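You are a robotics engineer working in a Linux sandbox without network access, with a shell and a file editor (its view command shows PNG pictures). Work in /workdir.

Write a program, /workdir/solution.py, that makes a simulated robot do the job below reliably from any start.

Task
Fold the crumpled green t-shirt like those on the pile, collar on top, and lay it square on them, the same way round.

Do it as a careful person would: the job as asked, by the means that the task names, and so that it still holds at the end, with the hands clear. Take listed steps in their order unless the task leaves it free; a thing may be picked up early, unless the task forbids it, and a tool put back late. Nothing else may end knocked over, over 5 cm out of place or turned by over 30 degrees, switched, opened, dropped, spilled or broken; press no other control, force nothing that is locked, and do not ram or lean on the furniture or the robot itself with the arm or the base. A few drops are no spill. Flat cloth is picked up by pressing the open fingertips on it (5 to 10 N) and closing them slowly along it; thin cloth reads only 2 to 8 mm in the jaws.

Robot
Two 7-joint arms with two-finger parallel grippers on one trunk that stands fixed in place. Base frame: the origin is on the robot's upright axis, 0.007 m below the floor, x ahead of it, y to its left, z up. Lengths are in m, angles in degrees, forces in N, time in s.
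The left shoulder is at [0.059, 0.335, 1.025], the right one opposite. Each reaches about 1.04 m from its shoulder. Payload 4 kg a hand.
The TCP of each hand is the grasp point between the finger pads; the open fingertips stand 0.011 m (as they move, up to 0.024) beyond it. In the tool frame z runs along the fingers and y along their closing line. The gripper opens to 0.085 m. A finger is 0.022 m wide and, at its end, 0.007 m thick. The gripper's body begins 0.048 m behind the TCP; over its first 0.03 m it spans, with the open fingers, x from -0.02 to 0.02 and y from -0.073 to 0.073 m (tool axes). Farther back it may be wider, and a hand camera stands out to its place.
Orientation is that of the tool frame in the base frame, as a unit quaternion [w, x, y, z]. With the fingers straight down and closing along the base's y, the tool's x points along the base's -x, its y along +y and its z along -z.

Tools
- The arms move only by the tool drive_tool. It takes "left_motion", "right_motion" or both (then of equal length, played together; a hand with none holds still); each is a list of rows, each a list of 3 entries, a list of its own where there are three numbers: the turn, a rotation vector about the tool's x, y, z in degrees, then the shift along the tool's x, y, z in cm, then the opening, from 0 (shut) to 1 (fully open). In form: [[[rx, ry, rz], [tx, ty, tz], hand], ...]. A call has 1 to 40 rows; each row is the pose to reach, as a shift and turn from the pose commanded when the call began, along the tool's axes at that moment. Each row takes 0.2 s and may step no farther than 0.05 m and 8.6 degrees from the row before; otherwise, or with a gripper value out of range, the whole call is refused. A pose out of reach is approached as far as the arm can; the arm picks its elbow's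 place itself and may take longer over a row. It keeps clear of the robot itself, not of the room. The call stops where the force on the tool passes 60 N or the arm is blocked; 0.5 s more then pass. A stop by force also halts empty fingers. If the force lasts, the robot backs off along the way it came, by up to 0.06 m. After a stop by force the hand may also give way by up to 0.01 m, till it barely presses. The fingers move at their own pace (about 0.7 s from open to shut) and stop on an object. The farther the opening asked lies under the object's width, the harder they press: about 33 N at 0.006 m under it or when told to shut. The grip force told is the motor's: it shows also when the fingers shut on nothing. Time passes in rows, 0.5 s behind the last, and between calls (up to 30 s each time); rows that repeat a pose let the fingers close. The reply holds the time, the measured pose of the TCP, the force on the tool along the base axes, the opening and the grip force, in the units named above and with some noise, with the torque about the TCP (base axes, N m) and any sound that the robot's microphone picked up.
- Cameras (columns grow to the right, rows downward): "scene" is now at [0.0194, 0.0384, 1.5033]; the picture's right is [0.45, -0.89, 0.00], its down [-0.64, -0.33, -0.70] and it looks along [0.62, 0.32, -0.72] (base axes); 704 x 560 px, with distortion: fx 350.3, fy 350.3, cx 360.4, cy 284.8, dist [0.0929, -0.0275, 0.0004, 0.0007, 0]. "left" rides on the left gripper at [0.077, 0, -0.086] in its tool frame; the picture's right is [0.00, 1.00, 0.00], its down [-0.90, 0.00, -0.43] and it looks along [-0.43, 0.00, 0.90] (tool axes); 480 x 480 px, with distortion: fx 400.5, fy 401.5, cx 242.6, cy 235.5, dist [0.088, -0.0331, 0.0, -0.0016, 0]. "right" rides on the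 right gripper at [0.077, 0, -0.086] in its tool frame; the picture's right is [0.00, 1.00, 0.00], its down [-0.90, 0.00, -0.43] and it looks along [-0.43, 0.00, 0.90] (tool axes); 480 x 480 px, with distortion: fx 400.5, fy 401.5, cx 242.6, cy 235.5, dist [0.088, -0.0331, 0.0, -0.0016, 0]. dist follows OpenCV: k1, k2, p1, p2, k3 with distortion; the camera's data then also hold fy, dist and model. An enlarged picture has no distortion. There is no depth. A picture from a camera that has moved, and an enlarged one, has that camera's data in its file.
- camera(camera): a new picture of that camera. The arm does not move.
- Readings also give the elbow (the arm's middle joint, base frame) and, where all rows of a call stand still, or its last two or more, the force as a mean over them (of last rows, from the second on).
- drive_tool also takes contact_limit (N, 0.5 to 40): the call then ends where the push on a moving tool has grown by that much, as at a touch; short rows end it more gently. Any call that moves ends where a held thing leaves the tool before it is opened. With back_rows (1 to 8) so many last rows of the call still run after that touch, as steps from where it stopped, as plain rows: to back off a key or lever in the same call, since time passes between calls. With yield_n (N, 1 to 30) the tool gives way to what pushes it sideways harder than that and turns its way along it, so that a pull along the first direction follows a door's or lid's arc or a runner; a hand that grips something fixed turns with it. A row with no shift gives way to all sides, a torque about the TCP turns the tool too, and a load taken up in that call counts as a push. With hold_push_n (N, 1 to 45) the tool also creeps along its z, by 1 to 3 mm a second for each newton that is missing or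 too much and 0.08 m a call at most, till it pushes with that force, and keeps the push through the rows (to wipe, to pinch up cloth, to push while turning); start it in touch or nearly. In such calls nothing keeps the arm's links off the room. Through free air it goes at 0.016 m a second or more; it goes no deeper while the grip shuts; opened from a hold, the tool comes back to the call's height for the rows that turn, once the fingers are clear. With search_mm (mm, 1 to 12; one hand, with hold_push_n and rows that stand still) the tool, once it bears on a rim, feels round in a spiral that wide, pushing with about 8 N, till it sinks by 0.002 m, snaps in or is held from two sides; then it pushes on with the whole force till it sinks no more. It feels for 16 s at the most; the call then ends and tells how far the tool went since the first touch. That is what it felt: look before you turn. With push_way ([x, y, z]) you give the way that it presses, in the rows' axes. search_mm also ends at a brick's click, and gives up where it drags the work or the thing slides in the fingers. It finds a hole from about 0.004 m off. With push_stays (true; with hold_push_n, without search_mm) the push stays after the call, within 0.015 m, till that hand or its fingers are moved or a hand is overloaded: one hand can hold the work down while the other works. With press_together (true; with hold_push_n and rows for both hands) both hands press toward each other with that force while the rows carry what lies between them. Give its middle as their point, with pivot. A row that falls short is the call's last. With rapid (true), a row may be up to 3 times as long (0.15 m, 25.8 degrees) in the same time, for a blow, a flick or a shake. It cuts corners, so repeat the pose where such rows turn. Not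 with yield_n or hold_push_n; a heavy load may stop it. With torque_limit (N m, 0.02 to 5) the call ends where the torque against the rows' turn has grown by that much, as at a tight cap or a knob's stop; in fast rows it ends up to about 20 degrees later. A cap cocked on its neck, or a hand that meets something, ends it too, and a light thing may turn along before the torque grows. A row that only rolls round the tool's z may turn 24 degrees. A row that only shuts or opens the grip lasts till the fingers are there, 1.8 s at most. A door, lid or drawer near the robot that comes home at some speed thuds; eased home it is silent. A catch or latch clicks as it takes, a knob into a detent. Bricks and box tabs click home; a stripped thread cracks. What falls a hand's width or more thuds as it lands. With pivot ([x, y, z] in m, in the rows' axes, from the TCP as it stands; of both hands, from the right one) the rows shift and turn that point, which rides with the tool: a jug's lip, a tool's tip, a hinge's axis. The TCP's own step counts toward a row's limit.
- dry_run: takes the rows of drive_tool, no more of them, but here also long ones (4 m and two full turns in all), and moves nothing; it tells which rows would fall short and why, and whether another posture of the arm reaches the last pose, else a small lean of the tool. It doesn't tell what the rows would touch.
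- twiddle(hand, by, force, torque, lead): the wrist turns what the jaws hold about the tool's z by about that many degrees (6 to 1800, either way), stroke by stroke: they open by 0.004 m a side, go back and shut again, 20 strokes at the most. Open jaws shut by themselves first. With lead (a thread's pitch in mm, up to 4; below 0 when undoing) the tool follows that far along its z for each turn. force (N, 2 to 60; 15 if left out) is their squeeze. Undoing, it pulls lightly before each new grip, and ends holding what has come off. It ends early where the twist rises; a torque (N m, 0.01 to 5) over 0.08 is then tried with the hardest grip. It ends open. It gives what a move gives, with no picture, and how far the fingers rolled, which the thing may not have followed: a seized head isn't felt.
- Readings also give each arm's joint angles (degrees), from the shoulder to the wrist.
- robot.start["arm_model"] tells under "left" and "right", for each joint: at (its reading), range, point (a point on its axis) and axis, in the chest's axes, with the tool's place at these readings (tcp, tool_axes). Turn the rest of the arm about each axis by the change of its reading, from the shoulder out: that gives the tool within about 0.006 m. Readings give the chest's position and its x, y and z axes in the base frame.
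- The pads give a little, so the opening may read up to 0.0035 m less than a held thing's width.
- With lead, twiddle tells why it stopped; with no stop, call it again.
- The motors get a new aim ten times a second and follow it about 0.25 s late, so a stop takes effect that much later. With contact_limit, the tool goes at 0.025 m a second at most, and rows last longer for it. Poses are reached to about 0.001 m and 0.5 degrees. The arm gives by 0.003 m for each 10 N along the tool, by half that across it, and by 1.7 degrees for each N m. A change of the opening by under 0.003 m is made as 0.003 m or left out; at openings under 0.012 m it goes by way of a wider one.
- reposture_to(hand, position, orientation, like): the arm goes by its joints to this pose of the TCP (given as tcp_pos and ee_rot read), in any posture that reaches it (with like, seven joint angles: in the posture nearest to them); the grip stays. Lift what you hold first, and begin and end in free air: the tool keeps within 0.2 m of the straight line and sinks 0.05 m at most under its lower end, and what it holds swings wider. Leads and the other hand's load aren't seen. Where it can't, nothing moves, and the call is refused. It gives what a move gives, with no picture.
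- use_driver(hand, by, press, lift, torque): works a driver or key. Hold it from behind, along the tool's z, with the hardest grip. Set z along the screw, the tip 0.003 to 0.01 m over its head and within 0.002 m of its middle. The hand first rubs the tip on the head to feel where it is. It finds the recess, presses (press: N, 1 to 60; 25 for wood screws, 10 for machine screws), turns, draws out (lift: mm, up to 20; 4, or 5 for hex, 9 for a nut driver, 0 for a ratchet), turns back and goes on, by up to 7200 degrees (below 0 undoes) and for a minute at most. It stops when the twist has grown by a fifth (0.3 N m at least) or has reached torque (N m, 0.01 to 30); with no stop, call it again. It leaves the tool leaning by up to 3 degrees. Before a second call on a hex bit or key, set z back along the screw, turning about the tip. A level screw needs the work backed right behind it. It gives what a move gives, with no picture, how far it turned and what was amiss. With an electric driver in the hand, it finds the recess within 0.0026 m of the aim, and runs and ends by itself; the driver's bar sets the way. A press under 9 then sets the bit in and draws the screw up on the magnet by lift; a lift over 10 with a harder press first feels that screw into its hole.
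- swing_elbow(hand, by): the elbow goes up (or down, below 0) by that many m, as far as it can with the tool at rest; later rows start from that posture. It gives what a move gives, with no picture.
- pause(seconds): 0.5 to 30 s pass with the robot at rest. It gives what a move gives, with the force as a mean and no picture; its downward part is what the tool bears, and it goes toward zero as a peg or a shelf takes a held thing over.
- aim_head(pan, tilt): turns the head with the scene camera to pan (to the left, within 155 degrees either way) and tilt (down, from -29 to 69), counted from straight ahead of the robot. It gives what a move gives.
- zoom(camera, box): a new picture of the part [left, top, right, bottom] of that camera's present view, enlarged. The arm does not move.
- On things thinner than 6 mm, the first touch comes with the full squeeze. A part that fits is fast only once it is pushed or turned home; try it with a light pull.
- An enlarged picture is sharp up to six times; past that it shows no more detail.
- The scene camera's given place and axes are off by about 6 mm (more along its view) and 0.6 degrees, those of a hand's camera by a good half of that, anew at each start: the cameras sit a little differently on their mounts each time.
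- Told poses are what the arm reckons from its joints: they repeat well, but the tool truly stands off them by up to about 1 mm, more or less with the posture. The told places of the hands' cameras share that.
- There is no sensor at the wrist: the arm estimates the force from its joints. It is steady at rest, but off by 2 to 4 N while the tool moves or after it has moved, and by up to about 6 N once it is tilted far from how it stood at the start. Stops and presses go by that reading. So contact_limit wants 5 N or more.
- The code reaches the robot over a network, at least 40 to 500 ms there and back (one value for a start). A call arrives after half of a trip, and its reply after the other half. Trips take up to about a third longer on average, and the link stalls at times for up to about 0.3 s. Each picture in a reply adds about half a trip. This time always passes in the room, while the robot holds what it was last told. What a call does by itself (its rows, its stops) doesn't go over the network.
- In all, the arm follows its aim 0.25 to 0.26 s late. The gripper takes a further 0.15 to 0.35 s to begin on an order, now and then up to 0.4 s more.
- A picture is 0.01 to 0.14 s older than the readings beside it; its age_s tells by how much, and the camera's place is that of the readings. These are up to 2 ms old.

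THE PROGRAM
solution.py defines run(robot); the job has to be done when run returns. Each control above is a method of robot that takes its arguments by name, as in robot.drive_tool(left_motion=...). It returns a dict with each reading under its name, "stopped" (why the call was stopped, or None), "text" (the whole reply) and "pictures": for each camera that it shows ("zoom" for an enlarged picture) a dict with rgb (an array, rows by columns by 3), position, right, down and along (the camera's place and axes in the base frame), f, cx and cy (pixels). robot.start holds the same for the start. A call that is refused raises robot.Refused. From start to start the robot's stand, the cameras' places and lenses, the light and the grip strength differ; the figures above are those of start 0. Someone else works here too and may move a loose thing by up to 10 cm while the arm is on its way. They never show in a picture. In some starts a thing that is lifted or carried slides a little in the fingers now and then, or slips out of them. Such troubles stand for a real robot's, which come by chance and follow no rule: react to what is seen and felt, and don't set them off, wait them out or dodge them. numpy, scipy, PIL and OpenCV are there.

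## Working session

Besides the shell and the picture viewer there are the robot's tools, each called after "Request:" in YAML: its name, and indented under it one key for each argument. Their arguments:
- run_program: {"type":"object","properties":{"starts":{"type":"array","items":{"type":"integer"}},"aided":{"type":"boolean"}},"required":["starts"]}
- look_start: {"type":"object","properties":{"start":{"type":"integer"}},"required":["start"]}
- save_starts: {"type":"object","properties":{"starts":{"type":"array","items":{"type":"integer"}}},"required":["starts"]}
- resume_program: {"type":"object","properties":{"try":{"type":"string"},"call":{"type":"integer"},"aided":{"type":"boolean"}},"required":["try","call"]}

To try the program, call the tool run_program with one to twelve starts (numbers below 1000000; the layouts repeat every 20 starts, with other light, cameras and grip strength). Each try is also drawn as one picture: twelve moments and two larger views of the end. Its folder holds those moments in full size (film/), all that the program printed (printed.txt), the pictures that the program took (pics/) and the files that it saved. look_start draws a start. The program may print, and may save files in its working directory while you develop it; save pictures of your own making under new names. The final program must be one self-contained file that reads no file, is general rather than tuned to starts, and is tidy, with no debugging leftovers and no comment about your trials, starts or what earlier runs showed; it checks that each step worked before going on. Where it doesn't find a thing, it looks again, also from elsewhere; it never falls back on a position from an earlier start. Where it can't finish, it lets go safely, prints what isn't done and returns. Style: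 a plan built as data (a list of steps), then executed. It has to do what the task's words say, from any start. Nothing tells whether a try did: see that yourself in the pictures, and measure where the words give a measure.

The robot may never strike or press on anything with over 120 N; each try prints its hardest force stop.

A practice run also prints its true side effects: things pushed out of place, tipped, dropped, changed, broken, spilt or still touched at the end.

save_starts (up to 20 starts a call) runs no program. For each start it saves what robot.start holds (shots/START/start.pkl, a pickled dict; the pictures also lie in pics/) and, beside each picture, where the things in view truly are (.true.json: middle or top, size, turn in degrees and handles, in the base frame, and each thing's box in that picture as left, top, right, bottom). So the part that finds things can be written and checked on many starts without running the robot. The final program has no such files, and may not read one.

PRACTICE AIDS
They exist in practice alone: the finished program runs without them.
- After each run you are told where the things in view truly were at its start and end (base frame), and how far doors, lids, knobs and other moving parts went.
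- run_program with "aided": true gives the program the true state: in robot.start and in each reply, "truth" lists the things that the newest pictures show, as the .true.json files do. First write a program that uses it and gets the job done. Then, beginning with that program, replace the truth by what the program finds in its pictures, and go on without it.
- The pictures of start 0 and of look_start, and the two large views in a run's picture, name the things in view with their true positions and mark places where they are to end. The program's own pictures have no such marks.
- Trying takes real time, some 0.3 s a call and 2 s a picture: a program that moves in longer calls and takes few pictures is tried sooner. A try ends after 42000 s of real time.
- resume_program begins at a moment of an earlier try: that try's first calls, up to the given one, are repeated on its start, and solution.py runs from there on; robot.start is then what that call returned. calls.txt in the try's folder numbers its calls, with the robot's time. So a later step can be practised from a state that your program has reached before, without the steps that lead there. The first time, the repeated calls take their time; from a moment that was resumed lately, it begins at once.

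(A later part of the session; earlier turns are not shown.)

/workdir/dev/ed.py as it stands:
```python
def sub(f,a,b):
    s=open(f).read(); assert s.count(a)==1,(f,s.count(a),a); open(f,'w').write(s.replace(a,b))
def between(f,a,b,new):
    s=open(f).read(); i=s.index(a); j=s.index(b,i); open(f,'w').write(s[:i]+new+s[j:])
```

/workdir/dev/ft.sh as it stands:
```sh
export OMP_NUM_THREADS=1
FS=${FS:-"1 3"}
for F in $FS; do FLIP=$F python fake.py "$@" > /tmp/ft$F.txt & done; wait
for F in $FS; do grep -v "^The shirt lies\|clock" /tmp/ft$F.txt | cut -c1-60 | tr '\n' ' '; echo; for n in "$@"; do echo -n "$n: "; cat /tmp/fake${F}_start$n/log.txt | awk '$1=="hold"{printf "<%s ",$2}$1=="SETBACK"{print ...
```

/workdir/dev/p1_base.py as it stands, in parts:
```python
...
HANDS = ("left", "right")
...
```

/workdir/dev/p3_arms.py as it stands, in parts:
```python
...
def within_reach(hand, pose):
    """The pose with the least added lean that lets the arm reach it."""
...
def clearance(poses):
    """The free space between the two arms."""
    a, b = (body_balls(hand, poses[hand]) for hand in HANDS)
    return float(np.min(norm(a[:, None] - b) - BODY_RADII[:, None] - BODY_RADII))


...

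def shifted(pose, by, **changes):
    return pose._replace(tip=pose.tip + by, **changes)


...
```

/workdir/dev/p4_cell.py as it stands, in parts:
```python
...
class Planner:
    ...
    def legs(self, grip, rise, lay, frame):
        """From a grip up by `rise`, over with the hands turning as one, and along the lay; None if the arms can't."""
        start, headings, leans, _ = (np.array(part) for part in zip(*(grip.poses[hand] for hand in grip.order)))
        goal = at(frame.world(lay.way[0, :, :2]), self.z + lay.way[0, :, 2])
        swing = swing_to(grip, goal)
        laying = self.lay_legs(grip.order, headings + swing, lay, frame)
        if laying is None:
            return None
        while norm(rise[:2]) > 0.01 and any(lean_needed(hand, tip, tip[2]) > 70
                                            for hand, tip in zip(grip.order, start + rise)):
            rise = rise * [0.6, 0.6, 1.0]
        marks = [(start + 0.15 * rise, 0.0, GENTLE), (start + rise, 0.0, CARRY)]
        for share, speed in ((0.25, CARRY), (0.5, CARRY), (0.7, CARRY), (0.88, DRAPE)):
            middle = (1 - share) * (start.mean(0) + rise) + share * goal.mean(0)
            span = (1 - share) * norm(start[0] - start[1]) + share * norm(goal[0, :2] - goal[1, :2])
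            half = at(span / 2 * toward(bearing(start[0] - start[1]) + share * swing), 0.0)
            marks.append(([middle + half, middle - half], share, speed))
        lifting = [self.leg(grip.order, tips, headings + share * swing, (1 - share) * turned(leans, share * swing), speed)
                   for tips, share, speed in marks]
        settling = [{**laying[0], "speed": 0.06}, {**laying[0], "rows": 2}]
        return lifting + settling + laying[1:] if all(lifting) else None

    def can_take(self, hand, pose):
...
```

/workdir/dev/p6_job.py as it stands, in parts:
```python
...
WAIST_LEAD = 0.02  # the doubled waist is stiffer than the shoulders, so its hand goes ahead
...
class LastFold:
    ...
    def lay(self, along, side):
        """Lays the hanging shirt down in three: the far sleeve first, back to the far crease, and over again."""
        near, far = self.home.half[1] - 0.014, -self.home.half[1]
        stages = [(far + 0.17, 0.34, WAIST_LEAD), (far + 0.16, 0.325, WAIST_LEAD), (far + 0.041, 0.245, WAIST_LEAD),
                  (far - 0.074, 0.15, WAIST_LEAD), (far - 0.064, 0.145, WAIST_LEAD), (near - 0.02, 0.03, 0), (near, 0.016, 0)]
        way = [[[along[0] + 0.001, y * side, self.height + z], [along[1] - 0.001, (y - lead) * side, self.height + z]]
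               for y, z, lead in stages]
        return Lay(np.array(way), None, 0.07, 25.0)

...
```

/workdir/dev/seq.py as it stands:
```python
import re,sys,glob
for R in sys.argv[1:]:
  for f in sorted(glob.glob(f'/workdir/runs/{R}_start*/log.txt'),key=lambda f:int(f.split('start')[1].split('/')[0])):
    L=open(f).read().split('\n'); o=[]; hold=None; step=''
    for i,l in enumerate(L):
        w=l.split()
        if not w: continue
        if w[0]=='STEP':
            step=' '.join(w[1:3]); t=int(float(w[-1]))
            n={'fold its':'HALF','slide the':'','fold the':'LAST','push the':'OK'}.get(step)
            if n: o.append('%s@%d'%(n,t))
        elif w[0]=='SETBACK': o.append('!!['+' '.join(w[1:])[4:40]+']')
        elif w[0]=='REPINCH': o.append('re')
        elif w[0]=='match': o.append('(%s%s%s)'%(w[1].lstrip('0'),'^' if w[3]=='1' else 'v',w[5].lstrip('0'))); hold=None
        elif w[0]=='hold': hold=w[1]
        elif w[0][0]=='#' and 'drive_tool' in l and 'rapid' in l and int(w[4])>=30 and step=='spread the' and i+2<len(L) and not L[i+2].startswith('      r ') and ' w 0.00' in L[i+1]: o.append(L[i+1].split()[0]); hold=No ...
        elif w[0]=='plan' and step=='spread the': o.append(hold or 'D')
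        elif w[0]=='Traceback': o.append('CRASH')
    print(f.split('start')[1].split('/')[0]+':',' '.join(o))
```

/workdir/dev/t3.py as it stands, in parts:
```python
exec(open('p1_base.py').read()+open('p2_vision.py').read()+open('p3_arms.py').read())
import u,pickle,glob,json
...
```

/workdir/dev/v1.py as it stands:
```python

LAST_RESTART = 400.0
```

```bash
cd /workdir/dev; python - <<'E'
from ed import *
sub('p6_job.py','''[(far + 0.17, 0.34, WAIST_LEAD), (far + 0.16, 0.325, WAIST_LEAD), (far''','''[(far + 0.16, 0.34, 0), (far + 0.15, 0.325, 0), (far''')
sub('p4_cell.py','''        return lifting + settling + laying[1:] if all(lifting) else None
''','''        return lifting + settling + laying[1:] if all(lifting) and stay_apart(lifting + laying) else None
''')
sub('p3_arms.py','''def shifted(pose, by''','''def stay_apart(legs):
    """Whether the arms also keep clear of each other on the way from each of the legs to the next."""
    return all(clearance({hand: within_reach(hand, between(hand, start[hand], end[hand], share, False)) for hand in HANDS})
               > 0.007 for start, end in zip(legs, legs[1:]) for share in (0.25, 0.5, 0.75))


def shifted(pose, by''')
E
sh b.sh v1.py; rm -rf /tmp/fake*; FS="0 3" sh ft.sh 0 1 2 15 19 14; grep -l Traceback /tmp/fake*/log.txt
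```

```text
0: #0 c106 sk0 g0 T0 t0 @-48 | <top #0 c118 sk-24 g18 T40 t1 @-72 | #0 c216 sk48 g25 T25 t3 @0 | @2 | LF c93 g34 sw1 T25 s1 -0.224] push 0 lean short 0.152 push 0 lean short 0.034 
1: #0 c44 sk0 g0 T0 t0 @2 | <top #0 c57 sk0 g3 T40 t0 @2 | #0 c146 sk-32 g15 T25 t2 @-30 | @2 | LF c116 g69 sw31 T25 s-1 0.076] push 0 lean short 0.451 
2: #0 c34 sk0 g0 T0 t0 @2 | <top #0 c39 sk0 g0 T40 t0 @2 | #0 c141 sk-32 g15 T25 t2 @-30 | @2 | LF c103 g38 sw32 T25 s-1 0.076] push 0 lean short 0.451 
15: #0 c147 sk0 g0 T0 t0 @-4 | <top #0 c318 sk0 g42 T0 t0 @-4 | #0 c380 sk0 g165 T25 t3 @-4 | @2 | LF c169 g72 sw6 T25 s-1 -0.174] push 0 lean short 0.203 push 0 lean short 0.133 push 0 lean short 0.063 
19: #0 c89 sk8 g0 T0 t0 @4 | <top #0 c172 sk8 g21 T40 t0 @4 | #0 c227 sk-32 g77 T25 t4 @-36 | @2 | LF c121 g60 sw38 T25 s-1 -0.273] push 0 lean short 0.101 
14: #0 c44 sk0 g0 T0 t0 @-0 | <top #0 c57 sk0 g6 T40 t0 @-0 | #2 c137 sk0 g15 T25 t5 @-0 | @2 | LF c101 g44 sw2 T25 s-1 -0.224] push 0 lean short 0.152 

0: #0 c106 sk0 g0 T0 t0 @-48 | <top t1 <side t1 #0 c106 sk0 g0 T0 t0 @-48 | <top #0 c106 sk-24 g9 T40 t0 @-72 | #0 c216 sk48 g25 T25 t3 @0 | @2 | LF c93 g34 sw1 T25 s1 -0.224] push 0 lean short 0.152 push 0 lean short 0.034 
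1: #0 c44 sk0 g0 T0 t0 @2 | <top #51 c331 sk-80 g3 T0 t2 @102 | #1 c240 sk-40 g84 T25 t3 @142 | @2 | LF c131 g54 sw-141 T25 s1 0.026] push 0 lean short 0.401 
2: #0 c34 sk0 g0 T0 t0 @2 | <top #47 c305 sk-80 g3 T0 t2 @102 | #0 c237 sk-32 g90 T25 t2 @150 | @2 | LF c127 g54 sw-148 T25 s1 0.076] push 0 lean short 0.451 
15: #0 c147 sk0 g0 T0 t0 @-4 | <top t2 <side t0 #0 c145 sk0 g0 T0 t0 @-4 | <top #0 c318 sk0 g42 T0 t0 @-4 | #0 c380 sk0 g165 T25 t3 @-4 | @2 | LF c169 g72 sw6 T25 s-1 -0.174] push 0 lean short 0.203 push 0 lean short 0.133 push 0 lean short 0.063 
19: #0 c89 sk8 g0 T0 t0 @4 | <top t2 <side #0 c220 sk0 g36 T0 t0 @69 | #0 c248 sk-32 g92 T25 t4 @-36 | @2 | LF c121 g60 sw38 T25 s-1 -0.273] push 0 lean short 0.101 
14: #0 c44 sk0 g0 T0 t0 @-0 | <top #57 c328 sk-80 g3 T0 t2 @100 | #4 c226 sk-32 g102 T25 t5 @-32 | @2 | LF c93 g38 sw34 T25 s-1 -0.174] push 0 lean short 0.203 
```

Request:
run_program:
  starts: [2001,2009,2014,47,2000,2003,2016,2007,2008,2019,15,107]
  aided: true

```text
start 2001: the program ran to its end; ended at 397 s after 144 calls; force stops 0; side effects: none; picture: runs/017_start2001/film.png
truly, at the start (base frame, m): green t-shirt middle [0.694, -0.329, 0.775], its own corners (two of the hem, then the upper outer ends) [[0.66, -0.316, 0.747], [0.672, -0.259, 0.747], [0.651, -0.295, 0.768], [0.728, -0.331, 0.747]], the middle of its top edge [0.73, -0.267, 0.748], 21% lying open
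truly, at the end (base frame, m): green t-shirt middle [0.632, -0.701, 0.799], its own corners (two of the hem, then the upper outer ends) [[0.713, -0.719, 0.791], [0.733, -0.742, 0.789], [0.638, -0.656, 0.799], [0.671, -0.753, 0.788]], the middle of its top edge [0.746, -0.719, 0.789], 28% lying open
Trying again, since the chest does not lie smooth on top.
inspect [0.008 0.004 0.01  0.001] [-0.004  0.004] -6
The shirt lies folded on the pile.

start 2009: the program ran to its end; ended at 333 s after 113 calls; force stops 0; side effects: none; picture: runs/017_start2009/film.png
truly, at the start (base frame, m): green t-shirt middle [0.711, -0.235, 0.775], its own corners (two of the hem, then the upper outer ends) [[0.675, -0.226, 0.747], [0.68, -0.168, 0.747], [0.665, -0.206, 0.768], [0.745, -0.232, 0.747]], the middle of its top edge [0.739, -0.169, 0.748], 21% lying open; folded green t-shirt middle [0.722, -0.609, 0.776], turned -84.0 degrees; folded green t-shirt middle [0.733, -0.616, 0.755], turned -87.0 degrees
truly, at the end (base frame, m): green t-shirt middle [0.701, -0.617, 0.798], its own corners (two of the hem, then the upper outer ends) [[0.796, -0.615, 0.788], [0.805, -0.638, 0.788], [0.709, -0.57, 0.796], [0.717, -0.656, 0.787]], the middle of its top edge [0.808, -0.609, 0.796], 28% lying open; egg rest middle [0.505, 0.665, 0.75], turned -86.0 degrees; juice bottle middle [0.585, 0.601, 0.793], turned -86.0 degrees
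inspect [-0.003  0.001  0.004  0.003] [-0.004  0.002] 1
The shirt lies folded on the pile.

start 2014: the program ran to its end; ended at 290 s after 94 calls; force stops 0; side effects: none; picture: runs/017_start2014/film.png
truly, at the start (base frame, m): green t-shirt middle [0.709, -0.269, 0.764], its own corners (two of the hem, then the upper outer ends) [[0.674, -0.258, 0.736], [0.683, -0.199, 0.736], [0.664, -0.237, 0.758], [0.743, -0.268, 0.736]], the middle of its top edge [0.742, -0.205, 0.737], 21% lying open; folded green t-shirt middle [0.693, -0.642, 0.766], turned -88.0 degrees; folded green t-shirt middle [0.704, -0.65, 0.745], turned -91.0 degrees
truly, at the end (base frame, m): green t-shirt middle [0.671, -0.645, 0.791], its own corners (two of the hem, then the upper outer ends) [[0.756, -0.645, 0.778], [0.749, -0.673, 0.785], [0.718, -0.612, 0.787], [0.684, -0.686, 0.777]], the middle of its top edge [0.792, -0.642, 0.778], 28% lying open; egg rest middle [0.566, 0.644, 0.74], turned -90.0 degrees
inspect [0.008 0.003 0.011 0.004] [ 0.004 -0.001] 0
The shirt lies folded on the pile.

start 47: the program ran to its end; ended at 274 s after 92 calls; force stops 0; side effects: none; picture: runs/017_start47/film.png
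truly, at the start (base frame, m): green t-shirt middle [0.692, -0.355, 0.76], its own corners (two of the hem, then the upper outer ends) [[0.658, -0.34, 0.732], [0.672, -0.283, 0.732], [0.651, -0.319, 0.753], [0.726, -0.357, 0.732]], the middle of its top edge [0.731, -0.294, 0.733], 21% lying open
truly, at the end (base frame, m): green t-shirt middle [0.619, -0.727, 0.784], its own corners (two of the hem, then the upper outer ends) [[0.715, -0.744, 0.773], [0.695, -0.76, 0.776], [0.641, -0.682, 0.786], [0.632, -0.764, 0.773]], the middle of its top edge [0.731, -0.742, 0.778], 28% lying open
inspect [0.006 0.002 0.004 0.006] [-0.001 -0.001] -1
The shirt lies folded on the pile.

start 2000: the program ran to its end; ended at 572 s after 180 calls; force stops 0; side effects: none; picture: runs/017_start2000/film.png
truly, at the start (base frame, m): green t-shirt middle [0.694, 0.309, 0.776], its own corners (two of the hem, then the upper outer ends) [[0.662, 0.291, 0.748], [0.626, 0.337, 0.748], [0.641, 0.298, 0.769], [0.717, 0.335, 0.748]], the middle of its top edge [0.67, 0.377, 0.749], 21% lying open
truly, at the end (base frame, m): green t-shirt middle [0.978, 0.021, 0.789], its own corners (two of the hem, then the upper outer ends) [[1.021, 0.121, 0.79], [1.097, 0.032, 0.764], [1.041, 0.001, 0.79], [1.005, 0.013, 0.789]], the middle of its top edge [1.042, 0.121, 0.788], 33% lying open; juice bottle middle [0.031, 0.833, 0.794], turned -42.0 degrees
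inspect [ 0.012  0.011 -0.001  0.018] [0.002 0.005] 4
The shirt lies folded on the pile.

start 2003: the program ran to its end; ended at 460 s after 153 calls; force stops 0; side effects: none; picture: runs/017_start2003/film.png
truly, at the start (base frame, m): green t-shirt middle [0.668, 0.363, 0.775], its own corners (two of the hem, then the upper outer ends) [[0.637, 0.343, 0.747], [0.598, 0.387, 0.747], [0.615, 0.349, 0.768], [0.689, 0.39, 0.747]], the middle of its top edge [0.64, 0.429, 0.748], 21% lying open
truly, at the end (base frame, m): green t-shirt middle [0.652, 0.424, 0.756], its own corners (two of the hem, then the upper outer ends) [[0.635, 0.228, 0.747], [0.729, 0.354, 0.755], [0.73, 0.67, 0.755], [0.647, 0.22, 0.76]], the middle of its top edge [0.763, 0.44, 0.747], 45% lying open; juice bottle middle [-0.023, 0.851, 0.793], turned -39.0 degrees
Stopped, since dev time cap. Not done: spread the shirt face up; fold its lower half under; slide the pile to where both hands reach; fold the sides under and lay it on the pile; have it lie neat and square on the pile; push the pile back to its place.

start 2016: the program ran to its end; ended at 306 s after 99 calls; force stops 0; side effects: none; picture: runs/017_start2016/film.png
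truly, at the start (base frame, m): green t-shirt middle [0.744, 0.254, 0.764], its own corners (two of the hem, then the upper outer ends) [[0.71, 0.24, 0.736], [0.68, 0.291, 0.736], [0.69, 0.25, 0.757], [0.77, 0.276, 0.736]], the middle of its top edge [0.729, 0.324, 0.737], 21% lying open
truly, at the end (base frame, m): green t-shirt middle [0.971, -0.068, 0.787], its own corners (two of the hem, then the upper outer ends) [[1.016, 0.063, 0.778], [1.032, -0.019, 0.777], [0.994, -0.008, 0.777], [0.997, -0.103, 0.788]], the middle of its top edge [1.044, 0.016, 0.783], 29% lying open; egg rest middle [0.051, 0.864, 0.739], turned -50.0 degrees
inspect [-0.002 -0.002  0.005  0.011] [-0.008  0.001] 8
The shirt lies folded on the pile.

start 2007: the program ran to its end; ended at 489 s after 172 calls; force stops 0; side effects: none; picture: runs/017_start2007/film.png
truly, at the start (base frame, m): green t-shirt middle [0.611, 0.391, 0.77], its own corners (two of the hem, then the upper outer ends) [[0.577, 0.377, 0.742], [0.547, 0.428, 0.742], [0.557, 0.387, 0.764], [0.637, 0.413, 0.742]], the middle of its top edge [0.596, 0.461, 0.743], 21% lying open
truly, at the end (base frame, m): green t-shirt middle [0.836, 0.083, 0.794], its own corners (two of the hem, then the upper outer ends) [[0.897, 0.183, 0.784], [0.923, 0.13, 0.784], [0.843, 0.136, 0.783], [0.867, 0.058, 0.793]], the middle of its top edge [0.912, 0.154, 0.792], 28% lying open
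Trying again, since the fingers get too little cloth.
Trying again, since the fold across the waist is not straight or not in the middle.
inspect [ 0.008  0.002 -0.005  0.011] [-0.002 -0.004] 7
The shirt lies folded on the pile.

start 2008: the program ran to its end; ended at 382 s after 138 calls; force stops 0; side effects: none; picture: runs/017_start2008/film.png
truly, at the start (base frame, m): green t-shirt middle [0.738, 0.023, 0.766], its own corners (two of the hem, then the upper outer ends) [[0.702, 0.031, 0.738], [0.706, 0.089, 0.738], [0.691, 0.05, 0.76], [0.773, 0.027, 0.738]], the middle of its top edge [0.765, 0.09, 0.739], 21% lying open; folded green t-shirt middle [0.759, -0.35, 0.768], turned -83.0 degrees; folded green t-shirt middle [0.771, -0.357, 0.747], turned -85.0 degrees
truly, at the end (base frame, m): green t-shirt middle [0.743, -0.357, 0.79], its own corners (two of the hem, then the upper outer ends) [[0.846, -0.342, 0.78], [0.819, -0.389, 0.784], [0.761, -0.309, 0.788], [0.766, -0.398, 0.779]], the middle of its top edge [0.857, -0.347, 0.789], 28% lying open; pepper packet middle [0.192, -0.775, 0.792], turned 4.0 degrees; salt packet middle [0.186, -0.772, 0.788], turned 9.0 degrees; pepper packet middle [0.186, -0.78, 0.784], turned 9.0 degrees; packet caddy middle [0.188, -0.776, 0.787], turned 6.0 degrees; salt packet middle [0.193, -0.779, 0.78], turned 7.0 degrees
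inspect [0.003 0.01  0.005 0.005] [-0.01   0.003] 1
The shirt lies folded on the pile.

start 2019: the program ran to its end; ended at 431 s after 152 calls; force stops 0; side effects: none; picture: runs/017_start2019/film.png
truly, at the start (base frame, m): green t-shirt middle [0.759, 0.028, 0.777], its own corners (two of the hem, then the upper outer ends) [[0.723, 0.036, 0.748], [0.728, 0.095, 0.748], [0.712, 0.056, 0.77], [0.793, 0.03, 0.748]], the middle of its top edge [0.787, 0.094, 0.749], 21% lying open; folded green t-shirt middle [0.769, -0.346, 0.778], turned -84.0 degrees; folded green t-shirt middle [0.78, -0.353, 0.757], turned -87.0 degrees
truly, at the end (base frame, m): green t-shirt middle [0.741, 0.093, 0.756], its own corners (two of the hem, then the upper outer ends) [[0.903, 0.17, 0.748], [0.731, -0.024, 0.75], [0.67, -0.047, 0.748], [0.82, 0.296, 0.75]], the middle of its top edge [0.838, 0.049, 0.765], 50% lying open; pepper packet middle [0.19, -0.754, 0.802], turned 3.0 degrees; salt packet middle [0.184, -0.751, 0.799], turned 7.0 degrees; pepper packet middle [0.184, -0.759, 0.795], turned 7.0 degrees; packet caddy middle [0.185, -0.755, 0.797], turned 4.0 degrees; salt packet middle [0.19, -0.758, 0.791], turned 6.0 degrees; croissant middle [0.336, -0.929, 0.801]
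inspect [ 0.021 -0.003 -0.008  0.013] [ 0.022 -0.006] 4
Trying again, since the shirt does not lie square on the pile.
Stopped, since the fold across the waist is not straight or not in the middle. Not done: fold its lower half under; slide the pile to where both hands reach; fold the sides under and lay it on the pile; have it lie neat and square on the pile; push the pile back to its place.

start 15: the program ran to its end; ended at 356 s after 129 calls; force stops 0; side effects: none; picture: runs/017_start15/film.png
truly, at the start (base frame, m): green t-shirt middle [0.844, -0.001, 0.765], its own corners (two of the hem, then the upper outer ends) [[0.809, 0.008, 0.737], [0.814, 0.067, 0.737], [0.798, 0.028, 0.759], [0.879, 0.002, 0.737]], the middle of its top edge [0.873, 0.065, 0.738], 21% lying open
truly, at the end (base frame, m): green t-shirt middle [0.853, -0.382, 0.79], its own corners (two of the hem, then the upper outer ends) [[0.929, -0.363, 0.779], [0.937, -0.399, 0.779], [0.883, -0.341, 0.778], [0.887, -0.42, 0.788]], the middle of its top edge [0.967, -0.363, 0.778], 29% lying open; pepper packet middle [0.271, -0.779, 0.791], turned 2.0 degrees; salt packet middle [0.265, -0.776, 0.787], turned 7.0 degrees; pepper packet middle [0.265, -0.784, 0.783], turned 7.0 degrees; packet caddy middle [0.267, -0.78, 0.786], turned 4.0 degrees
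inspect [ 0.011  0.001 -0.004  0.014] [ 0.015 -0.001] 3
The shirt lies folded on the pile.

start 107: the program ran to its end; ended at 335 s after 111 calls; force stops 0; side effects: none; picture: runs/017_start107/film.png
truly, at the start (base frame, m): green t-shirt middle [0.804, 0.162, 0.764], its own corners (two of the hem, then the upper outer ends) [[0.77, 0.148, 0.736], [0.74, 0.199, 0.736], [0.75, 0.158, 0.757], [0.831, 0.184, 0.736]], the middle of its top edge [0.789, 0.232, 0.737], 21% lying open
truly, at the end (base frame, m): green t-shirt middle [1.042, -0.151, 0.788], its own corners (two of the hem, then the upper outer ends) [[1.087, -0.057, 0.777], [1.123, -0.109, 0.777], [1.049, -0.11, 0.777], [1.078, -0.155, 0.783]], the middle of its top edge [1.116, -0.068, 0.779], 29% lying open
inspect [ 0.008  0.005 -0.005  0.01 ] [0.005 0.001] 5
The shirt lies folded on the pile.
```

```bash
cd /workdir/dev; ls; wc -l p*.py; python seq.py 017
```

```text
D.py
L.py
b.sh
dbg.py
e1.py
e2.py
e3.py
e4.py
e5.py
e6.py
e7.py
e8.py
e9.py
ed.py
fake.py
ft.sh
hw.py
key.sh
lay.py
lib0.py
mont.py
old
old_p4_008.txt
p1_base.py
p2_vision.py
p2b_shirt.py
p3_arms.py
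p4_cell.py
p5_bench.py
p6_job.py
pe.py
pl.py
pw.py
seq.py
t1.py
t10.py
t11.py
t12.py
t13.py
t14.py
t15.py
t16.py
t17.py
t18.py
t19.py
t2.py
t20.py
t21.py
t3.py
t4.py
t5.py
t6.py
t7.py
t8.py
t9.py
u.py
v1.py
  112 p1_base.py
  254 p2_vision.py
   90 p2b_shirt.py
  247 p3_arms.py
  195 p4_cell.py
  366 p5_bench.py
  498 p6_job.py
   15 pe.py
   14 pl.py
   13 pw.py
 1804 total
15: (.37v.28) r l D (1.00v.66) l r D (.94^.64) top (1.31^1.05) HALF@211 LAST@261 OK@311
47: (.41v.27) r l D (1.00^.78) side (1.61^1.01) HALF@149 LAST@203 OK@255
107: (.45v.27) r l r D (.52v.60) top (1.06^.89) HALF@172 LAST@232 OK@285
2000: (.40v.26) r l D (.46v.40) side (.93v.79) side (.62^.63) side (.61^.67) hem (.69^.66) l r D (.38v.49) r l D (.63v.60) top (.77^.73) HALF@431 LAST@486 re OK@547
2001: (.40v.27) r l D (.37v.49) r D (.81v.74) top (1.25^.81) HALF@181 !![chest does not lie smooth on top] (.55v.54) l D (1.18v.67) top (1.11^.83) HALF@282 LAST@332 OK@380
2003: (.42v.27) l l l l D (.40v.51) l D (1.01^.74) l l D (.81^.66) side (1.09^.79) side (1.27^.84) side (1.33^.86) side (1.27^.86) l l D
2007: (.38v.27) l l l D (.94^.71) l l D (1.04^.79) side (1.50^1.03) HALF@241 re re re !![fingers get too little cloth] (1.82^.99) side (1.51^1.02) HALF@309 !![fold across the waist is not straigh] (.60^.56) top (1.31^1.06) HALF@381 LAST@433 OK@478
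2008: (.37v.26) r l D (.39v.44) r l D (.42v.53) r D (.73v.69) side (1.34v.92) side (1.43^.97) HALF@274 LAST@322 OK@368
2009: (.40v.26) r l r D (.34v.61) r D (.78v.71) side (1.65^1.01) HALF@210 LAST@265 OK@315
2014: (.40v.27) r l D (1.12^.79) top (1.37^1.00) HALF@155 LAST@217 OK@270
2016: (.42v.27) r l D (.97^.74) side (1.24^.95) HALF@159 re LAST@226 OK@279
2019: (.36v.26) r l D (.62v.48) side (.87^.76) top (1.09^.88) HALF@172 LAST@219 re !![shirt does not lie square on the pil] (.39^.35) r D (.98^.74) side (1.67^.95) HALF@392 !![fold across the waist is not straigh]
```

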